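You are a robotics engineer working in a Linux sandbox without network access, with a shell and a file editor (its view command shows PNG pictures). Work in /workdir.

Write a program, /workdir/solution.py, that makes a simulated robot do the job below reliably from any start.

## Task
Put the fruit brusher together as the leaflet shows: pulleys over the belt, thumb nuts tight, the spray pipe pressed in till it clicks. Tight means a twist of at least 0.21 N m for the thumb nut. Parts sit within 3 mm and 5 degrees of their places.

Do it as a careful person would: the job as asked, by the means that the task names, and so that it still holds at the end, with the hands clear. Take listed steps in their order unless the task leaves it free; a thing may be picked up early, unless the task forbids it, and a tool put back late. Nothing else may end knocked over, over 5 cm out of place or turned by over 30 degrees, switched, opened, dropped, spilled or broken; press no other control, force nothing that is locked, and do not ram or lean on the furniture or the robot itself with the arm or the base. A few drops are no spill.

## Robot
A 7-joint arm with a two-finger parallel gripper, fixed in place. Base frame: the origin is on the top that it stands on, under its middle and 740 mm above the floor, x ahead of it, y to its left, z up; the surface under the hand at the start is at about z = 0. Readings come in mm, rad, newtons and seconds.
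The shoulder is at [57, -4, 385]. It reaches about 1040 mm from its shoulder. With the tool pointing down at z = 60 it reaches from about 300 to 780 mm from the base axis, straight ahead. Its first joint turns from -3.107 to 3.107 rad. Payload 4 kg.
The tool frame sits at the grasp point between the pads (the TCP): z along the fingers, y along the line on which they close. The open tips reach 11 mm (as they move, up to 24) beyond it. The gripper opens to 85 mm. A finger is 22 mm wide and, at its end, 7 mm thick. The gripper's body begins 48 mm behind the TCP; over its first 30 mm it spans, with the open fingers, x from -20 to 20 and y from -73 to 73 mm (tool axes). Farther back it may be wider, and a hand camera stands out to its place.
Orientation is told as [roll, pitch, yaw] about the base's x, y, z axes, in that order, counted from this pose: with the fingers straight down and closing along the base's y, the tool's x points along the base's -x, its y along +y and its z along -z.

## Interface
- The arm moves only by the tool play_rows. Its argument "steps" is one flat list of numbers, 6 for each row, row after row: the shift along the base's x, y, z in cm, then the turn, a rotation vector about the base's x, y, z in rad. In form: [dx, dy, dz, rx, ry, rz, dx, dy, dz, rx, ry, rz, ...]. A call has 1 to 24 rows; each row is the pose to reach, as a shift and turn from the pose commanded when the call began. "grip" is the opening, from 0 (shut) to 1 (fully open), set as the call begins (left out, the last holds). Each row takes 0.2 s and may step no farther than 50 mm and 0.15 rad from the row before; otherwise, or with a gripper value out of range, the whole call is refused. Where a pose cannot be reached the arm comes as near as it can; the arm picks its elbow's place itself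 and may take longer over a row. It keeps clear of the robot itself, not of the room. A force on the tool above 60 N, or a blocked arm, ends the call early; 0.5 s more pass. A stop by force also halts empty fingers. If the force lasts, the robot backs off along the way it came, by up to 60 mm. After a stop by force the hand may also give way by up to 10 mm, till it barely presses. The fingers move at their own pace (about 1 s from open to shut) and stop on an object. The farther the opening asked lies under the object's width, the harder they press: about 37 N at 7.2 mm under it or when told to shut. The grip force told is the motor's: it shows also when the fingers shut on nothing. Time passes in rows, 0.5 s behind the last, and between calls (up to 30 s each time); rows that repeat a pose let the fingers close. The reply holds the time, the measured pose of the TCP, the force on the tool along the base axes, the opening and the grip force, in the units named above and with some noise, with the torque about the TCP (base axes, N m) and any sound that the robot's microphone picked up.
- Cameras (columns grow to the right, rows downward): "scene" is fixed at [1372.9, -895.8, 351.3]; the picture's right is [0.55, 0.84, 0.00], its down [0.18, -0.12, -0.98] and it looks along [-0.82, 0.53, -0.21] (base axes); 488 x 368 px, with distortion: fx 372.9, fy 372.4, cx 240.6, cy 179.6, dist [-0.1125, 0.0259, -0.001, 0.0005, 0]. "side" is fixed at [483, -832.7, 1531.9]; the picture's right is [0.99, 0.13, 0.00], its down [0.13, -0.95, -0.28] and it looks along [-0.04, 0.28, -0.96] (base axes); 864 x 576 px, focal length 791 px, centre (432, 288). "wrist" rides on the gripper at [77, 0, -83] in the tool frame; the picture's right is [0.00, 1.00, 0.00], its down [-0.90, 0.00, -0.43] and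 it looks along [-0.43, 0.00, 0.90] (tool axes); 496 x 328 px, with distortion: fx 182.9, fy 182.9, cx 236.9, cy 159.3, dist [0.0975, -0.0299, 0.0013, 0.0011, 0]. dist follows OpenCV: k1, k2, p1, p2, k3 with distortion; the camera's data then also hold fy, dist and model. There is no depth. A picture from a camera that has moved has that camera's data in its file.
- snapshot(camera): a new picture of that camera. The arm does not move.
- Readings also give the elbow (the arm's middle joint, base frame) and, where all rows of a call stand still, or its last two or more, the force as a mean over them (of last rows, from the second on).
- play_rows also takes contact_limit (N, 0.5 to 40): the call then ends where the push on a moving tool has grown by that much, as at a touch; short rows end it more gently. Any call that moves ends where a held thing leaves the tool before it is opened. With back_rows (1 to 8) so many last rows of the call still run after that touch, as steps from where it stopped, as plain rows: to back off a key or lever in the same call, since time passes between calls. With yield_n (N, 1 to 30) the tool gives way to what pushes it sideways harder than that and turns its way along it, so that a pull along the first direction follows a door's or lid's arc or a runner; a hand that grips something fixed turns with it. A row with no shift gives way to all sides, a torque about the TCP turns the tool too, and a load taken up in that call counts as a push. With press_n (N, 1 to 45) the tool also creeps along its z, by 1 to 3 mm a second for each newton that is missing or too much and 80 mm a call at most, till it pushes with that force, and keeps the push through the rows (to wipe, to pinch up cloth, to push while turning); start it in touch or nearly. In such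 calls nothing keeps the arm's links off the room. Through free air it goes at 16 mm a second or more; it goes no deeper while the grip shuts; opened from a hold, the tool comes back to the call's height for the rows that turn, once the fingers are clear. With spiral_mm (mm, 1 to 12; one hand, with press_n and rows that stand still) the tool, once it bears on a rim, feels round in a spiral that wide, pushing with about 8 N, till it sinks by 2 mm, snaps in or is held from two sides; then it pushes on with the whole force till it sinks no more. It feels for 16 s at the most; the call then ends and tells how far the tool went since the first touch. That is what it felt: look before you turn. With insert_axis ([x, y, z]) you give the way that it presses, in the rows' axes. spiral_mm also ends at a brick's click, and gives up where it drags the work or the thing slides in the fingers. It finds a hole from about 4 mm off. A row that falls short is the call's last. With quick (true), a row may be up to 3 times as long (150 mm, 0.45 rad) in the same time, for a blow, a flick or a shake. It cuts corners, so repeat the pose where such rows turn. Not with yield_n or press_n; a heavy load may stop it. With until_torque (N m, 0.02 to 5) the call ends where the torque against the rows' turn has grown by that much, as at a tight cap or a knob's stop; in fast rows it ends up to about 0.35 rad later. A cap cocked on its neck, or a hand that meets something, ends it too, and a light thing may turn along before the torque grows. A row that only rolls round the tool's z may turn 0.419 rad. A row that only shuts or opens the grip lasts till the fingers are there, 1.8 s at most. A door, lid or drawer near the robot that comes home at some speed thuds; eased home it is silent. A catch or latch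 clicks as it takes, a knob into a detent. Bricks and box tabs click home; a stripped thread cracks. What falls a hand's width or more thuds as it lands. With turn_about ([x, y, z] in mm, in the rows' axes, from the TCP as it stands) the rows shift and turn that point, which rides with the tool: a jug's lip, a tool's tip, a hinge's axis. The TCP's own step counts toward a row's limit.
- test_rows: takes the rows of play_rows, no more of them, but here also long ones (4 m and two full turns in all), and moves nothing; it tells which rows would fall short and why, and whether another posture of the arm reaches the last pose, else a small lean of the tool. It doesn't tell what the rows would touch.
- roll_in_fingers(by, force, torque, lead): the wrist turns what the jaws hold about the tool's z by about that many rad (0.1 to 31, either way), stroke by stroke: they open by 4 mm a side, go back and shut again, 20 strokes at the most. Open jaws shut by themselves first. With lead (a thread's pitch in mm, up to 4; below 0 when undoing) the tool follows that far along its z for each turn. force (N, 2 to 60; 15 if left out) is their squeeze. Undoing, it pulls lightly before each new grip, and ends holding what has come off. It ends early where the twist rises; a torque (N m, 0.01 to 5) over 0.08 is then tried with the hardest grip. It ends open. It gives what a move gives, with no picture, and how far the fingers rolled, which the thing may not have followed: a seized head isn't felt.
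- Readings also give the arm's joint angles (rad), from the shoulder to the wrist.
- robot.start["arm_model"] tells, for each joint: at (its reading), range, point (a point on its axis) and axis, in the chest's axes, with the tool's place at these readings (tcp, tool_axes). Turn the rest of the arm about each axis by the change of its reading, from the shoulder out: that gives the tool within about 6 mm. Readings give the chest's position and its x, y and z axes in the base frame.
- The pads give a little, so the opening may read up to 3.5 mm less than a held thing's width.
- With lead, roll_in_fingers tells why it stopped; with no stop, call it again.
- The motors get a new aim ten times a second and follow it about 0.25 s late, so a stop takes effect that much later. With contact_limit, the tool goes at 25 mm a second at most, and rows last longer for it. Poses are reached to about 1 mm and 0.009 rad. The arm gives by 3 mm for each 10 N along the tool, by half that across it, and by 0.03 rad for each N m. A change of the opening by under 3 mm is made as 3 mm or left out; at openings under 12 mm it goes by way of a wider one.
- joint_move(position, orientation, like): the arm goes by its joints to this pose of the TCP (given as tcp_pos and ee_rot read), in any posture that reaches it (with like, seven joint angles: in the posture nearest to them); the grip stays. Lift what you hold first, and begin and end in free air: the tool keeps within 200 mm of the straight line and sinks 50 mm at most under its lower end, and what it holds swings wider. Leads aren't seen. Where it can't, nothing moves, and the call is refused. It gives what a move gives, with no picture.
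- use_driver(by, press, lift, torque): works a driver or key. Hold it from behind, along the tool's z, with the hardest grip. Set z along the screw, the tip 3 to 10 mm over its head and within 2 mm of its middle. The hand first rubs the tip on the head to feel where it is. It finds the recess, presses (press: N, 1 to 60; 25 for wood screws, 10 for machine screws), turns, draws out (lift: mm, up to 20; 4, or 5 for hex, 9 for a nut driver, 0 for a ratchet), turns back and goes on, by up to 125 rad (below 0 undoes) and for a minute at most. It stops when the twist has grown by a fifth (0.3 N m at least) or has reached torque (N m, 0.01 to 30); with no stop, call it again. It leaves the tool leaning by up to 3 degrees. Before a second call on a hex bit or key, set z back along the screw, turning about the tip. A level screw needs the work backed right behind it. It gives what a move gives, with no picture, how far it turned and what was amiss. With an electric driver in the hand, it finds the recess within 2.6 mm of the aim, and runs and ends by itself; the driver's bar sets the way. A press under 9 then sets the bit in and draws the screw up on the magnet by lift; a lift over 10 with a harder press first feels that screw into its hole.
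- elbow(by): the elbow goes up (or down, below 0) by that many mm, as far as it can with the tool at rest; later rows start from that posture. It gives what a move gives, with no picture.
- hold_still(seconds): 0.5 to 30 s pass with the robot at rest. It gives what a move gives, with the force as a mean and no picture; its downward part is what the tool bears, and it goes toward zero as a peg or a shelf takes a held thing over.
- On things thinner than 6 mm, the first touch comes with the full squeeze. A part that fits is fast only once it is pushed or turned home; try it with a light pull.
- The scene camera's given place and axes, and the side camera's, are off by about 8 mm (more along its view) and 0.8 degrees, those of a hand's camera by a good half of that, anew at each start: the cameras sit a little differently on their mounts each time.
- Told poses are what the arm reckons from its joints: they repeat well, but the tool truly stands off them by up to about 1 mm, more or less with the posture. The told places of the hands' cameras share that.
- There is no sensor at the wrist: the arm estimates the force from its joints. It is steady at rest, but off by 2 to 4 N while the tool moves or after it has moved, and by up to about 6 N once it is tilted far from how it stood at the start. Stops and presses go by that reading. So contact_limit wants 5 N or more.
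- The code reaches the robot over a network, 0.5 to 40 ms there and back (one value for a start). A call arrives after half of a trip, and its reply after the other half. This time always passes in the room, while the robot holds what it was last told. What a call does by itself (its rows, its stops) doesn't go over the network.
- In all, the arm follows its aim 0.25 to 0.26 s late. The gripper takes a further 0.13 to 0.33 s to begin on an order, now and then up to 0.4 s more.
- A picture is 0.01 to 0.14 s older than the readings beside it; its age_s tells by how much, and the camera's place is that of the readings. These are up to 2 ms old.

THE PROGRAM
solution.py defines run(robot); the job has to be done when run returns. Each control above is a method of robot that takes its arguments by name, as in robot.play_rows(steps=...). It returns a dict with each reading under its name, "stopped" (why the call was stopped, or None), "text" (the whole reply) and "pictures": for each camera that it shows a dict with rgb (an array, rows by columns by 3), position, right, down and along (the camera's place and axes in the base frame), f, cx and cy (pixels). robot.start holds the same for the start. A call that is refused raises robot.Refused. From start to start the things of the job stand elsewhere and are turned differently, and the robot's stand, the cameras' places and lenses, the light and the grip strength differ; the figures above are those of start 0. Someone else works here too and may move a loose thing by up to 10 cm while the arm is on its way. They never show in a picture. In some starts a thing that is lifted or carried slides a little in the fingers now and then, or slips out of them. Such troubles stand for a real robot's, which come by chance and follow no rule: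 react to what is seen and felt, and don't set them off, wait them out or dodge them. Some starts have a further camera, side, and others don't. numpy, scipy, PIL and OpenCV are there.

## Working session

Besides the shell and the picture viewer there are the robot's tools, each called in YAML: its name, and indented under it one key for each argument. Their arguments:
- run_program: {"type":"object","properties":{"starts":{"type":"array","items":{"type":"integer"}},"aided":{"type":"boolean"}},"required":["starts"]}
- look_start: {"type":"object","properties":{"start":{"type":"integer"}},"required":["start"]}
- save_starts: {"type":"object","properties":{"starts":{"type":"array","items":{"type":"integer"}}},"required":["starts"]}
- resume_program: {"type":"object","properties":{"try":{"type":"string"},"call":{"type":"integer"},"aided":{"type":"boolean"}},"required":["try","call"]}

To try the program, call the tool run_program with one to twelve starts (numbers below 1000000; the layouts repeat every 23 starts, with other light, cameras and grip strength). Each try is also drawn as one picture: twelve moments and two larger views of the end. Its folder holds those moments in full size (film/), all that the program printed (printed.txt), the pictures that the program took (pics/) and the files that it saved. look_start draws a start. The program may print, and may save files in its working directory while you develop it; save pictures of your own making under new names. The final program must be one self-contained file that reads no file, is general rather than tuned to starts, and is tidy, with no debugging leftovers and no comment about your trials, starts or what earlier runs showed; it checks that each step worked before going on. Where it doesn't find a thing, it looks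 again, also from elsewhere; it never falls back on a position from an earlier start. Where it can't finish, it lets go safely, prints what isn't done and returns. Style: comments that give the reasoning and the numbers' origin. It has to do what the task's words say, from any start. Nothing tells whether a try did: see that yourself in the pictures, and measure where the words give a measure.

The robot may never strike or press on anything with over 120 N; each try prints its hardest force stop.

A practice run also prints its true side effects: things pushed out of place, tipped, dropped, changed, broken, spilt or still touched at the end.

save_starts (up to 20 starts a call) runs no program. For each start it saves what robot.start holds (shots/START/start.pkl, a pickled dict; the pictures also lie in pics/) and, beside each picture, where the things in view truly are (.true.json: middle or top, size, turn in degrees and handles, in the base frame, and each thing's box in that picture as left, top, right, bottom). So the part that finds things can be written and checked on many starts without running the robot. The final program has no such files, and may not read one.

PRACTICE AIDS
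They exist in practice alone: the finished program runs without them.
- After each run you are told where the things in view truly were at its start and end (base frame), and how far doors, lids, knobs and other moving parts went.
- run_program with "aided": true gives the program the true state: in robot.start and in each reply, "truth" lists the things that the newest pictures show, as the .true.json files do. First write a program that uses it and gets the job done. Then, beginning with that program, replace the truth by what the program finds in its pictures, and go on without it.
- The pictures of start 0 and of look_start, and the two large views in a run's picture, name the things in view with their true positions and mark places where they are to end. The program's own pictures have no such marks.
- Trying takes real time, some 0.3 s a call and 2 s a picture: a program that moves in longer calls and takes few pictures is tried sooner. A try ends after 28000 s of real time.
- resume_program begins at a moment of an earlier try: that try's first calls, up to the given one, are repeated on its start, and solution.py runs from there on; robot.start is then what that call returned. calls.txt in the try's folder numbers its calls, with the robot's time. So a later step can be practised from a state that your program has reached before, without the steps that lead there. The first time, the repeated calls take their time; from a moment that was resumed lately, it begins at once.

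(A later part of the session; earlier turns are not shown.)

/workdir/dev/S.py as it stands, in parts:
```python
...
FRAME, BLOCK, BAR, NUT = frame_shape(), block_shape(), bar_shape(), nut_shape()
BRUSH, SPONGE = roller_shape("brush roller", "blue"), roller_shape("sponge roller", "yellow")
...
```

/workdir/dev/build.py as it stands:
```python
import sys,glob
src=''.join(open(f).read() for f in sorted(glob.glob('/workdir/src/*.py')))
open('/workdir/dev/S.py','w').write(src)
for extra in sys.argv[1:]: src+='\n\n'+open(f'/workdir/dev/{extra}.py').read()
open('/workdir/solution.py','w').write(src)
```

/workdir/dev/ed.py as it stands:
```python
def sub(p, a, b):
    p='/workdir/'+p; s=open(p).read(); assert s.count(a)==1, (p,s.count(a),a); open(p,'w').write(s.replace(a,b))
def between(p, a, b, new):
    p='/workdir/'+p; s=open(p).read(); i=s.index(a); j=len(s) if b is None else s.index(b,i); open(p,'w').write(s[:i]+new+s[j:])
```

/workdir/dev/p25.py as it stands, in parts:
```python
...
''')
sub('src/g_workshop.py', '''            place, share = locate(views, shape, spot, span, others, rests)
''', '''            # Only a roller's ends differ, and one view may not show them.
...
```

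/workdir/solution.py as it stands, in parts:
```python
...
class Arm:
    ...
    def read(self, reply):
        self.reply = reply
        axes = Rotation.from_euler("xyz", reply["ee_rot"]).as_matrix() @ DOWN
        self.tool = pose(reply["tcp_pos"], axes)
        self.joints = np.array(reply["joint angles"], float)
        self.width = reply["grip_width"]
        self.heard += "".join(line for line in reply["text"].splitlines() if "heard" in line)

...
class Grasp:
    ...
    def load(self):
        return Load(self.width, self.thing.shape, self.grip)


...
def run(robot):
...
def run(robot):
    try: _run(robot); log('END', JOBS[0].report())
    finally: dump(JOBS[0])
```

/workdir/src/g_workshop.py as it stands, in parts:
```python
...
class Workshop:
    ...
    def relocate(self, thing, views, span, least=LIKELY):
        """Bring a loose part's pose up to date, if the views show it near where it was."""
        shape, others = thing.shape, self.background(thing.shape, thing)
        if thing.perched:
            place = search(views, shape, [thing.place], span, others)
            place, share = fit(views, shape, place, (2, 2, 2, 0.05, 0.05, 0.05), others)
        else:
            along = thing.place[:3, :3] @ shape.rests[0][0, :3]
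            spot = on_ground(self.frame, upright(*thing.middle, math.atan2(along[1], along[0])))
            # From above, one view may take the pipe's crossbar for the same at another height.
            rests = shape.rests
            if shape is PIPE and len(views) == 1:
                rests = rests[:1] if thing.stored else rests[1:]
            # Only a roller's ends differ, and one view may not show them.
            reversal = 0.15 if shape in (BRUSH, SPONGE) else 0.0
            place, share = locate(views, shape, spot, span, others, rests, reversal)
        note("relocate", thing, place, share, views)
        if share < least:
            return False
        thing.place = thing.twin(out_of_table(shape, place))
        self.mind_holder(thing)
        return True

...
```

run_program:
  starts: [311,306,317]
  aided: true

```text
start 311: the program ran to its end; ended at 121 s after 67 calls; force stops 0; side effects: none; picture: runs/045_start311/film.png
truly, at the start (base frame, mm): bearing block middle [199.0, 425.0, 15.0], turned -153.0 degrees; bearing block middle [248.0, 295.0, 15.0], turned -175.0 degrees; bearing block middle [127.0, 433.0, 15.0], turned 0.0 degrees; bearing block middle [201.0, 286.0, 15.0], turned 143.0 degrees; bearing block middle [-31.0, 425.0, 15.0], turned 164.0 degrees; bearing block middle [152.0, 119.0, 15.0], turned 150.0 degrees; bearing block middle [417.0, 477.0, 15.0], turned 86.0 degrees; bearing block middle [-30.0, 240.0, 15.0], turned 18.0 degrees; brush roller middle [727.0, 284.0, 33.0], turned 178.0 degrees; brush roller middle [883.0, 278.0, 33.0], turned 178.0 degrees; sponge roller middle [650.0, 287.0, 33.0], turned 178.0 degrees; sponge roller middle [805.0, 281.0, 33.0], turned 178.0 degrees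; clamp bar middle [446.0, 545.0, 8.0], turned 165.0 degrees; clamp bar middle [206.0, 488.0, 8.0], turned -177.0 degrees; thumb nut middle [676.0, 472.0, 12.0], turned 124.0 degrees; thumb nut middle [592.0, 481.0, 12.0], turned -67.0 degrees
truly, at the end (base frame, mm): bearing block middle [199.0, 425.0, 15.0], turned -153.0 degrees; bearing block middle [248.0, 295.0, 15.0], turned -175.0 degrees; bearing block middle [127.0, 433.0, 15.0], turned 0.0 degrees; bearing block middle [201.0, 286.0, 15.0], turned 143.0 degrees; bearing block middle [-31.0, 425.0, 15.0], turned 164.0 degrees; bearing block middle [152.0, 119.0, 15.0], turned 150.0 degrees; bearing block middle [417.0, 477.0, 15.0], turned 86.0 degrees; bearing block middle [-30.0, 240.0, 15.0], turned 18.0 degrees; brush roller middle [727.0, 284.0, 33.0], turned 178.0 degrees; brush roller middle [883.0, 278.0, 33.0], turned 178.0 degrees; sponge roller middle [650.0, 287.0, 33.0], turned 178.0 degrees; sponge roller middle [805.0, 281.0, 33.0], turned 178.0 degrees; clamp bar middle [446.0, 545.0, 8.0], turned 165.0 degrees; clamp bar middle [275.0, 514.0, 8.0], turned 178.0 degrees; thumb nut middle [676.0, 472.0, 12.0], turned 124.0 degrees; thumb nut middle [592.0, 481.0, 12.0], turned -67.0 degrees
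Stopped: stopped in row 4: the held thing left the tool; the commanded pose is now the measured one
Not fitted: brush roller (2 of 2), sponge roller (2 of 2), spray pipe (1 of 1), clamp bar (2 of 2), thumb nut (2 of 2), bearing block (8 of 8)

start 306: the program ran to its end; ended at 134 s after 68 calls; force stops 0; side effects: none; picture: runs/045_start306/film.png
truly, at the start (base frame, mm): bearing block middle [735.0, 220.0, 15.0], turned -176.0 degrees; bearing block middle [775.0, 33.0, 15.0], turned 157.0 degrees; bearing block middle [655.0, 368.0, 15.0], turned 15.0 degrees; bearing block middle [503.0, 380.0, 15.0], turned 58.0 degrees; bearing block middle [717.0, 471.0, 15.0], turned -26.0 degrees; bearing block middle [729.0, 374.0, 15.0], turned 168.0 degrees; bearing block middle [426.0, 276.0, 15.0], turned 143.0 degrees; bearing block middle [630.0, 297.0, 15.0], turned 109.0 degrees; brush roller middle [379.0, -93.0, 33.0], turned 40.0 degrees; brush roller middle [260.0, -194.0, 33.0], turned 40.0 degrees; sponge roller middle [438.0, -43.0, 33.0], turned 40.0 degrees; sponge roller middle [320.0, -144.0, 33.0], turned 40.0 degrees; clamp bar middle [637.0, 27.0, 8.0], turned 48.0 degrees; clamp bar middle [848.0, 181.0, 8.0], turned 32.0 degrees; thumb nut middle [394.0, -289.0, 12.0], turned 78.0 degrees; thumb nut middle [546.0, -162.0, 12.0], turned 171.0 degrees
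truly, at the end (base frame, mm): bearing block middle [735.0, 220.0, 15.0], turned -176.0 degrees; bearing block middle [775.0, 33.0, 15.0], turned 157.0 degrees; bearing block middle [655.0, 368.0, 15.0], turned 15.0 degrees; bearing block middle [503.0, 380.0, 15.0], turned 58.0 degrees; bearing block middle [717.0, 471.0, 15.0], turned -26.0 degrees; bearing block middle [729.0, 374.0, 15.0], turned 168.0 degrees; bearing block middle [426.0, 276.0, 15.0], turned 143.0 degrees; bearing block middle [630.0, 297.0, 15.0], turned 109.0 degrees; brush roller middle [379.0, -93.0, 33.0], turned 40.0 degrees; brush roller middle [260.0, -194.0, 33.0], turned 40.0 degrees; sponge roller middle [438.0, -43.0, 33.0], turned 40.0 degrees; sponge roller middle [320.0, -144.0, 33.0], turned 40.0 degrees; clamp bar middle [501.0, 219.0, 83.0], turned 45.0 degrees; clamp bar middle [621.0, 99.0, 83.0], turned 45.0 degrees; thumb nut middle [394.0, -289.0, 12.0], turned 78.0 degrees; thumb nut middle [546.0, -162.0, 12.0], turned 171.0 degrees
Not fitted: brush roller (2 of 2), sponge roller (2 of 2), spray pipe (1 of 1), thumb nut (2 of 2), bearing block (8 of 8)

start 317: the program ran to its end; ended at 126 s after 70 calls; force stops 0; side effects: none; picture: runs/045_start317/film.png
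truly, at the start (base frame, mm): bearing block middle [756.0, -280.0, 15.0], turned 142.0 degrees; bearing block middle [936.0, -399.0, 15.0], turned -11.0 degrees; bearing block middle [613.0, -73.0, 15.0], turned 156.0 degrees; bearing block middle [563.0, -68.0, 15.0], turned 38.0 degrees; bearing block middle [664.0, -146.0, 15.0], turned 3.0 degrees; bearing block middle [756.0, -330.0, 15.0], turned -57.0 degrees; bearing block middle [742.0, -222.0, 15.0], turned -41.0 degrees; bearing block middle [459.0, -79.0, 15.0], turned 91.0 degrees; brush roller middle [154.0, -253.0, 33.0], turned 4.0 degrees; brush roller middle [-2.0, -263.0, 33.0], turned 4.0 degrees; sponge roller middle [232.0, -248.0, 33.0], turned 4.0 degrees; sponge roller middle [76.0, -258.0, 33.0], turned 4.0 degrees; clamp bar middle [406.0, -453.0, 8.0], turned 4.0 degrees; clamp bar middle [633.0, -358.0, 8.0], turned 71.0 degrees; thumb nut middle [492.0, -395.0, 12.0], turned 140.0 degrees; thumb nut middle [135.0, -453.0, 12.0], turned 68.0 degrees
truly, at the end (base frame, mm): bearing block middle [756.0, -280.0, 15.0], turned 142.0 degrees; bearing block middle [936.0, -399.0, 15.0], turned -11.0 degrees; bearing block middle [613.0, -73.0, 15.0], turned 156.0 degrees; bearing block middle [563.0, -68.0, 15.0], turned 38.0 degrees; bearing block middle [664.0, -146.0, 15.0], turned 3.0 degrees; bearing block middle [756.0, -330.0, 15.0], turned -57.0 degrees; bearing block middle [742.0, -222.0, 15.0], turned -41.0 degrees; bearing block middle [459.0, -79.0, 15.0], turned 91.0 degrees; brush roller middle [154.0, -253.0, 33.0], turned 4.0 degrees; brush roller middle [-2.0, -263.0, 33.0], turned 4.0 degrees; sponge roller middle [232.0, -248.0, 33.0], turned 4.0 degrees; sponge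 roller middle [76.0, -258.0, 33.0], turned 4.0 degrees; clamp bar middle [774.0, -112.0, 8.0], turned 107.0 degrees; clamp bar middle [640.0, -362.0, 8.0], turned 74.0 degrees; thumb nut middle [492.0, -395.0, 12.0], turned 140.0 degrees; thumb nut middle [135.0, -453.0, 12.0], turned 68.0 degrees
Stopped: stopped in row 8: the held thing left the tool; the commanded pose is now the measured one
Not fitted: brush roller (2 of 2), sponge roller (2 of 2), spray pipe (1 of 1), clamp bar (2 of 2), thumb nut (2 of 2), bearing block (8 of 8)
```

```bash
cd /workdir; for s in 311 306 317; do echo == $s; cut -c1-190 runs/045_start$s/log.txt | grep -v "frame\|inspect"; done; sed -n 75,250p src/b_arm.py
```

```text
== 311
52s c36 v16   reloc sponge roller 0.85 [ 0.6  0.1 -0.3 -0.   0.   0.1]
52s c36 v16 survey [439.8 334.7  -0.6] [-0.5  2.6 -0.4] (717.0181274414062, 1240.7667236328125) ['b', 'b', 's', 's'] 17
65s c39 v17   reloc clamp bar 1.00 [-0.4 -0.5  0.1  0.  -0.   0. ]
92s c53 v19 LAID 62 [np.float64(1.0), np.float64(1.0)]
97s c56 v20   reloc clamp bar 1.00 [-0.5  0.4  0.5 -0.   0.  -0.1]
105s c61 v20    DROP [272.8 542.3 156.5] 0.0 {} stopped in row 4: the held thing left the tool; the commanded pose is now the measured one
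120s c67 v20 END Not fitted: brush roller (2 of 2), sponge roller (2 of 2), spray pipe (1 of 1), clamp bar (2 of 2), thumb nut (2 of 2), bearing block (8 of 8)
== 306
53s c36 v16   reloc clamp bar 0.91 [-0.2 -0.5 -1.   0.   0.  -0.1]
60s c38 v17   reloc bearing block 0.81 [-1.2  0.2  0.   0.   0.   0.3]
60s c38 v17 survey [561.6 160.2  -0.2] [ 2.8 -2.4  4.2] (1408.468017578125, 716.0137329101562) ['b', 'b', 's', 's'] 17
60s c38 v17 PLAN clamp bar at [636.9  28.4   8. ] up 1 r574 lean 13>13 w20/28  to [ 0. 85. 75.] q3 -0.4
91s c41 v18   reloc clamp bar 0.99 [-0.1 -0.4 -0.2 -0.  -0.  -0. ]
102s c47 v19   held 0.88 [-0.2 -0.4  0.7  0.  -0.2 -0.2] slid 0.89 [-0.1 -0.4  0.9 -0.1 -0.4 -0.2] 
106s c49 v19   insert 0 [-0.1  0.2 -1.6] [-0.4, 0.8, -2.0] 
108s c52 v20 PLAN clamp bar at [847.3 181.9   7.6] up 1 r775 lean 13>13 w20/38  to [  0. -85.  75.] q3 -0.5
112s c55 v21   reloc clamp bar 1.00 [-0.3  0.4  0.5 -0.   0.   0.1]
123s c61 v22   held 0.83 [ 0.2  0.5  0.3 -0.   0.2 -0.1] slid 0.84 [ 0.3  0.6  0.4  0.   0.3 -0.1] 
127s c63 v22   insert 0 [-0.3 -0.2 -1.7] [1.9, -0.7, 0.4] 
131s c68 v23 END Not fitted: brush roller (2 of 2), sponge roller (2 of 2), spray pipe (1 of 1), thumb nut (2 of 2), bearing block (8 of 8)
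== 317
53s c36 v16   reloc spray pipe 0.72 [-0.4 -0.2  0.3 -0.  -0.   0.2]
59s c38 v17   reloc bearing block 0.78 [ 0.1  0.3  0.  -0.  -0.  -0.1]
61s c40 v18   reloc bearing block 0.69 [-0.2 -0.3  0.2 -0.   0.  -0.2]
61s c40 v18 survey [ 460.1 -234.1   -0.3] [-1.6  1.6  4. ] (714.9996948242188, 1407.4998779296875) ['b', 'b', 's', 's'] 17
70s c43 v19   reloc clamp bar 0.92 [-0.1  0.2  0.4  0.  -0.  -0.1]
99s c57 v21 LAID 62 [np.float64(1.0), np.float64(1.0)]
109s c61 v22   reloc clamp bar 1.00 [-0.2  0.1  0.4  0.   0.  -0. ]
114s c65 v22    DROP [ 631.  -362.4   67.2] 0.0 {'contact_limit': 20} stopped in row 8: the held thing left the tool; the commanded pose is now the measured one
124s c70 v22 END Not fitted: brush roller (2 of 2), sponge roller (2 of 2), spray pipe (1 of 1), clamp bar (2 of 2), thumb nut (2 of 2), bearing block (8 of 8)
def wrist_span(tool):
    return np.linalg.norm(tool[:3, 3] - WRIST * tool[:3, 2] - SHOULDER)


class Kinematics:
    """Foresees the joint angles along a path, and with them where the arm's links go."""

    def __init__(self, start):
        model = start["arm_model"]
        chest = pose(start["chest position"], np.array(start["chest axes"]).T)
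        self.at = np.array(model["at"])
        self.low, self.high = np.array(model["range"]).T + [[0.06], [-0.06]]
        self.points = apply(chest, model["point"])
        self.axes = unit(model["axis"]) @ chest[:3, :3].T
        self.tool = chest @ pose(model["tcp"], orthonormal(np.array(model["tool_axes"]).T))

    def forward(self, joints):
        """The tool's pose, and each joint's point and axis."""
        matrix, offset = np.eye(3), np.zeros(3)
        points, axes = np.empty((7, 3)), np.empty((7, 3))
        for i, change in enumerate(joints - self.at):
            points[i], axes[i] = matrix @ self.points[i] + offset, matrix @ self.axes[i]
            matrix = matrix @ rot(self.axes[i] * change)
            offset = points[i] - matrix @ self.points[i]
        return pose(offset, matrix) @ self.tool, points, axes

    def solve(self, joints, goal):
        """The joints at a nearby pose, moved as little as may be, as the arm does; or None."""
        for _ in range(10):
            tool, points, axes = self.forward(joints)
            error = np.r_[(goal[:3, 3] - tool[:3, 3]) / 1000,
                          cv2.Rodrigues(goal[:3, :3] @ tool[:3, :3].T)[0].ravel()]
            if np.abs(error).max() < 0.001:
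                return joints
            jacobian = np.r_[np.cross(axes, tool[:3, 3] - points).T / 1000, axes.T]
            for _ in range(2):  # the second time without the joints that would pass their ends
                step = jacobian.T @ np.linalg.solve(jacobian @ jacobian.T + 1e-5 * np.eye(6), error)
                stuck = (((joints <= self.low) & (step < 0)) | ((joints >= self.high) & (step > 0)))
                if not stuck.any():
                    break
                jacobian[:, stuck] = 0
            step *= min(1, 0.3 / max(np.abs(step).max(), 1e-9))
            joints = np.clip(joints + step, self.low, self.high)
        return None

    def link_points(self, joints):
        """Middles of balls (radius LINK_RADIUS) that cover the upper arm, forearm and wrist."""
        _, points, _ = self.forward(joints)
        shoulder, elbow, wrist, flange = points[[1, 3, 5, 6]]
        return np.r_[np.linspace(shoulder, elbow, 12)[4:], np.linspace(elbow, wrist, 9),
                     np.linspace(wrist, flange, 6)[:2]]


LINK_RADIUS = 50.0


class Arm:
    """Moves the robot and keeps count of its commanded pose, which the rows start from."""

    def __init__(self, robot):
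        self.robot = robot
        self.kinematics = Kinematics(robot.start)
        self.heard = ""
        self.read(robot.start)
        self.aim = self.tool

    def read(self, reply):
        self.reply = reply
        axes = Rotation.from_euler("xyz", reply["ee_rot"]).as_matrix() @ DOWN
        self.tool = pose(reply["tcp_pos"], axes)
        self.joints = np.array(reply["joint angles"], float)
        self.width = reply["grip_width"]
        self.heard += "".join(line for line in reply["text"].splitlines() if "heard" in line)

    def play(self, path, **options):
        """Run the poses as rows.  Gives why the call stopped, or None."""
        for first in range(0, len(path), 24):
            rows = path[first:first + 24]
            steps = [np.r_[(row[:3, 3] - self.aim[:3, 3]) / 10, rotvec(row @ inverse(self.aim))]
                     for row in rows]
            self.read(self.robot.play_rows(steps=np.ravel(steps).tolist(), **options))
            why = self.reply["stopped"]
            if not why and "out of reach" in self.reply["text"]:
                why = "out of reach"
            if why:
                self.aim = self.tool
                if "left the tool" in why:
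                    raise Dropped(why)
                return why
            self.aim = rows[-1]
        return None

    def follow(self, path):
        """Go along a path through free air and come to rest at its end."""
        why = self.play(path + path[-1:])
        if why:
            raise Setback(why)
        # In free air the tool rests within 1 mm of its aim.  A little more is an error of count.
        if not within(self.tool, self.aim, 8, 0.04):
            self.relax()
            raise Setback("something holds the hand back")
        if not within(self.tool, self.aim, 1.5, 0.015):
            self.aim = self.tool

    def go(self, goal, step=45.0):
        self.follow(straight(self.aim, goal, step))

    def feel(self, path, force):
        """Go slowly along a path; True if a touch of that force ended it early."""
        why = self.play(path + path[-1:], contact_limit=force)
        if why and "force on the tool" not in why:
            raise Setback(why)
        return bool(why)

    def press(self, force, **options):
        """Push straight down with this force for a moment."""
        self.play([self.aim] * 4, press_n=force, insert_axis=[0, 0, -1], **options)
        self.relax()

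    def relax(self):
        """Take the load off the tool: a stop at the lightest touch puts the aim where it is."""
        self.feel([raised(self.aim, -depth) for depth in (1, 2)], 0.5)
        self.aim = self.tool

    def grip(self, opening):
        self.play([self.aim], grip=opening / OPEN)

    def roll(self, angle, **options):
        """Turn what is between the fingers, stroke by stroke.  True if its twist stopped that."""
        self.read(self.robot.roll_in_fingers(by=angle, **options))
        self.aim = self.tool
        return "twist" in (self.reply["stopped"] or "")

    def ease_posture(self):
        """Bring the elbow up and the joints away from their ends, with the tool high and free."""
        like = EASY_POSTURE + np.eye(7)[0] * polar(self.aim)[0]
        like[6] = self.twist()
        angles = Rotation.from_matrix(self.aim[:3, :3] @ DOWN).as_euler("xyz")
        try:
            self.read(self.robot.joint_move(position=self.aim[:3, 3].tolist(),
                                            orientation=angles.tolist(), like=like.tolist()))
        except self.robot.Refused as refusal:
            raise Setback(str(refusal))
        self.aim = self.tool

    def twist(self):
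        return unwound_twist(self.aim, self.joints)


def unwound_twist(tool, joints):
    """The polar twist, counted on past half a turn on the side where the last joint is."""
    return joints[6] + wrap(polar(tool)[3] - joints[6])


def swing(start, joints, goal, rise, bulge):
    """A path round the first joint from start to goal, `rise` higher and `bulge` farther out."""
    a, b = polar(start), polar(goal)
    a[3] = unwound_twist(start, joints)
    t = np.linspace(0, 1, 81)
    values = a + t[:, None] * (b - a)
    if rise:
        # Up, over at one height, and down.
        values[:, 1] += bulge
        values[:, 2] = max(a[2], b[2]) + rise
    dense = [from_polar(v) for v in values]
    if rise:
        dense = straight(start, dense[0], 9) + dense + straight(dense[-1], goal, 9)
    path, last = [], start
    for here, then in zip(dense, dense[1:] + [None]):
        if then is None or not within(last, then, 47, 0.145):
            path.append(here)
            last = here
    return path
```

```bash
cd /workdir/dev; cat mkres.py r_resume.py; sed -n '305,313p' ../runs/043_start474/calls.txt | cut -c1-150
```

```text
# mkres.py run:shape-prefix:nth:drop-fraction ... : solution.py that goes on from the nth PLAN of that shape
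import sys, pickle, glob, re, subprocess, numpy as np
ST=[]
for a in sys.argv[1:]:
    name,stage,nth,frac=a.split(':')
    run=glob.glob('/workdir/runs/'+name.replace('_','_start'))[0]
    r=pickle.load(open(run+'/rec.pkl','rb'))
    plans=[(int(re.search(r' c(\d+) ',l).group(1)),l) for l in open(run+'/log.txt') if ' PLAN ' in l]
    call=[c for c,l in plans if 'PLAN '+stage in l or stage=='roller' and 'roller' in l][int(nth)]
    at=[c['tool'][:3,3] for c in r['calls'] if c['c']<=call][-1]
    ST.append(dict(at=at.tolist(),start={k:r['start'][k] for k in ('arm_model','chest position','chest axes')},mount=r['mount'].tolist(),frame=r['frame'].tolist(),leaflet=r['leaflet'].tolist(),table=r['table'].tolist(),
      world=[(n,p.tolist()) for n,p in r['world']],end=[(n,p.tolist()) for n,p,f in r['things'] if f],frac=float(frac),stage=stage))
    print(run.split('/')[-1],call)
subprocess.run(['python','build.py','rec','r_job'])
open('/workdir/solution.py','a').write('\nSTATES='+repr(ST)+'\n'+open('r_resume.py').read())
_kin = Kinematics.__init__
STATE = {}
def _kin2(self, start):
    STATE.update(min(STATES, key=lambda s: np.linalg.norm(np.subtract(s['at'], start['tcp_pos']))))
    _kin(self, STATE['start'])
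Kinematics.__init__ = _kin2
def _assemble(self):
    SH = {s.name: s for s in COUNTS}
    self.mount[:] = STATE['mount']; self.frame = np.array(STATE['frame']); self.leaflet = np.array(STATE['leaflet']); self.table = np.array(STATE['table'], np.float32)
    order = ['bearing', 'roller', 'clamp', 'thumb', 'spray']; rank = lambda n: [k for k, o in enumerate(order) if o in n][0]
    stage = rank(STATE['stage']); self.order = [BRUSH, BRUSH, SPONGE, SPONGE]
    for n, p in STATE['world']:
        t = Thing(SH[n], np.array(p)); self.mind_holder(t)
        if rank(n) >= stage: self.things.append(t)
    for n, p in STATE['end']:
        if rank(n) < stage:
            t = Thing(SH[n], np.array(p)); t.fitted = True; self.things.append(t)
    self.world = []
    if stage == 0: self.fit_all(BLOCK)
    if stage <= 1: self.fit_rollers()
    for k, shape in enumerate((BAR, NUT, PIPE)):
        if stage == k + 2: self.fit_all(shape)
Job.assemble = _assemble
_carry = Job.carry
def _carry2(self, goal, height):
    g = self.held
    if STATE['frac'] >= 0:
        path = self.planner(g.thing).carry(g, self.arm.aim, self.arm.joints, goal, height)
        k = int(STATE['frac'] * (len(path) - 1)); STATE['frac'] = -1
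        self.arm.follow(path[:k + 1])
        log('FORCED DROP', rel(self.frame, self.arm.tool @ inverse(g.grip)))
        self.arm.grip(min(85, g.width + 30)); self.arm.play([self.arm.aim] * 3); self.arm.grip(0)
        raise Dropped('forced')
    return _carry(self, goal, height)
Job.carry = _carry2
305 562.4 s play_rows
306 565.3 s play_rows
307 566.4 s play_rows
308 568.2 s play_rows
309 568.2 s snapshot
310 570.9 s play_rows
311 572.7 s joint_move
312 576.1 s play_rows
313 577.8 s play_rows
```

```bash
cd /workdir/dev; cat > mkres2.py <<'EOF'
import pickle, subprocess
r=pickle.load(open('/workdir/runs/043_start474/rec.pkl','rb'))
W=[(n,p.tolist()) for n,p in r['world'] if 'roller' in n]+[(n,p.tolist()) for n,p,f in r['things'] if n in('clamp bar','thumb nut','spray pipe')]
ST=[dict(at=[0,0,0],start={k:r['start'][k] for k in ('arm_model','chest position','chest axes')},mount=r['mount'].tolist(),frame=r['frame'].tolist(),leaflet=r['leaflet'].tolist(),table=r['table'].tolist(),world=W,end=[(n,p.tolist()) for n,p,f in r['things'] if f],frac=-1,stage='clamp')]
subprocess.run(['python','build.py','rec','r_job'])
open('/workdir/solution.py','a').write('\nSTATES='+repr(ST)+'\n'+open('r_resume.py').read())
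EOF
python mkres2.py
```

```text
(no output)
```

resume_program:
  try: "runs/043_start474"
  call: 309

```text
start 474: the program ran to its end; ended at 631 s after 36 calls; force stops 0; side effects: none; picture: runs/046_start474/film.png
truly, at the start (base frame, mm): bearing block middle [601.0, 269.0, 15.0], turned -36.0 degrees; bearing block middle [637.0, -52.0, 15.0], turned -129.0 degrees; bearing block middle [759.0, 224.0, 15.0], turned -131.0 degrees; bearing block middle [702.0, 28.0, 15.0], turned -137.0 degrees; bearing block middle [940.0, 367.0, 15.0], turned -150.0 degrees; bearing block middle [655.0, 240.0, 15.0], turned 80.0 degrees; bearing block middle [781.0, 161.0, 15.0], turned -171.0 degrees; bearing block middle [623.0, 316.0, 15.0], turned 124.0 degrees; brush roller middle [333.0, -122.0, 33.0], turned 36.0 degrees; brush roller middle [206.0, -214.0, 33.0], turned 36.0 degrees; sponge roller middle [396.0, -77.0, 33.0], turned 36.0 degrees; sponge roller middle [270.0, -168.0, 33.0], turned 36.0 degrees; clamp bar middle [727.0, -39.0, 8.0], turned -144.0 degrees; clamp bar middle [913.0, 208.0, 8.0], turned -141.0 degrees; thumb nut middle [561.0, -118.0, 12.0], turned 142.0 degrees; thumb nut middle [473.0, -268.0, 12.0], turned -155.0 degrees
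truly, at the end (base frame, mm): bearing block middle [523.0, 169.0, 60.0], turned 45.0 degrees; bearing block middle [564.0, 210.0, 60.0], turned -135.0 degrees; bearing block middle [684.0, 89.0, 60.0], turned -135.0 degrees; bearing block middle [602.0, 8.0, 60.0], turned 45.0 degrees; bearing block middle [561.0, -33.0, 60.0], turned -135.0 degrees; bearing block middle [481.0, 128.0, 60.0], turned 45.0 degrees; bearing block middle [643.0, 48.0, 60.0], turned -135.0 degrees; bearing block middle [440.0, 86.0, 60.0], turned -135.0 degrees; brush roller middle [534.0, 75.0, 65.0], turned 45.0 degrees; brush roller middle [494.0, 33.0, 65.0], turned 45.0 degrees; sponge roller middle [576.0, 116.0, 65.0], turned 45.0 degrees; sponge roller middle [617.0, 157.0, 65.0], turned 45.0 degrees; clamp bar middle [623.0, 29.0, 83.0], turned -135.0 degrees; clamp bar middle [502.0, 148.0, 83.0], turned -135.0 degrees; thumb nut middle [561.0, -118.0, 12.0], turned 142.0 degrees; thumb nut middle [473.0, -268.0, 12.0], turned -155.0 degrees
Not fitted: spray pipe (1 of 1), thumb nut (2 of 2)
```

```bash
cd /workdir; cut -c1-190 runs/046_start474/log.txt
```

```text
0s c0 v-1 PLAN clamp bar at [677.9  31.9  10.2] up -0 r701 lean 0>50 w16/34  to ('table', array([684.7, 256. ,   9.4])) q3 0.2
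576s c3 v0   reloc clamp bar 0.96 [   0.5   -0.    16.     0.  -179.9   -0. ]
576s c3 v0 SETBACK a clamp bar lies otherwise than planned
576s c3 v0 PLAN clamp bar at [678.3  32.3  10.2] up 0 r701 lean 0>50 w16/34  to ('table', array([693.3, 261.5,  21.7])) q3 0.2
582s c6 v1   reloc clamp bar 0.87 [ 9.1  0.  -0.   0.  -0.  -0. ]
582s c6 v1 SETBACK a clamp bar lies otherwise than planned
582s c6 v1 PLAN clamp bar at [671.6  26.1  10.2] up 0 r694 lean 0>50 w16/39 skew to ('table', array([757.2,  65.5,  21.7])) q3 0.2
589s c9 v2   reloc clamp bar 0.93 [-1.  -0.2 -0.  -0.   0.   0. ]
600s c15 v3   held 0.35 [ 0.  -0.2 -0.9 -0.   0.2 -0.1] slid 0.71 [ -8.2 -16.2   0.1   0.    0.1  -8.8] SLID
607s c20 v4   reloc clamp bar 0.82 [  -3.6   -0.4   24.2 -140.     0.3    0.1]
607s c20 v4 PLAN clamp bar at [745.1  75.4   8. ] up 1 r720 lean 13>13 w20/38  to [  0. -85.  75.] q3 0.9
611s c23 v5   reloc clamp bar 0.99 [ 0.8  1.2  0.1 -0.  -0.  -0. ]
621s c29 v6   held 0.90 [-0.2  0.2 -0.4  0.  -0.1 -0. ] slid 0.91 [-0.1  0.2 -0.4  0.  -0.2 -0. ] 
621s c29 v6   frame 0.85 [-0.1 -0.1  0.2  0.  -0.   0.1]
625s c31 v6   insert 0 [ 0.1  0.2 -1.6] [4.2, -1.3, -0.9] 
627s c34 v7   frame 0.73 [-0.1  0.9 -0.3  0.3 -0.1 -0.1]
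627s c34 v7   inspect 0.89 [ 1.1 -0.   1.2  0.1  0.5  0.1]
629s c36 v7 END Not fitted: spray pipe (1 of 1), thumb nut (2 of 2)
```

```bash
cd /workdir/dev; cat > p31.py <<'EOF'
from ed import *
sub('src/g_workshop.py','''            # Only a roller's ends differ, and one view may not show them.
            reversal = 0.15 if shape in (BRUSH, SPONGE) else 0.0
''','''            # One view may not show what tells a roller's ends apart, and a bar's are alike.
            reversal = 0.15 if shape in (BRUSH, SPONGE, BAR) else 0.0
''')
EOF
python p31.py; python build.py rec r_job
```

```text
(no output)
```

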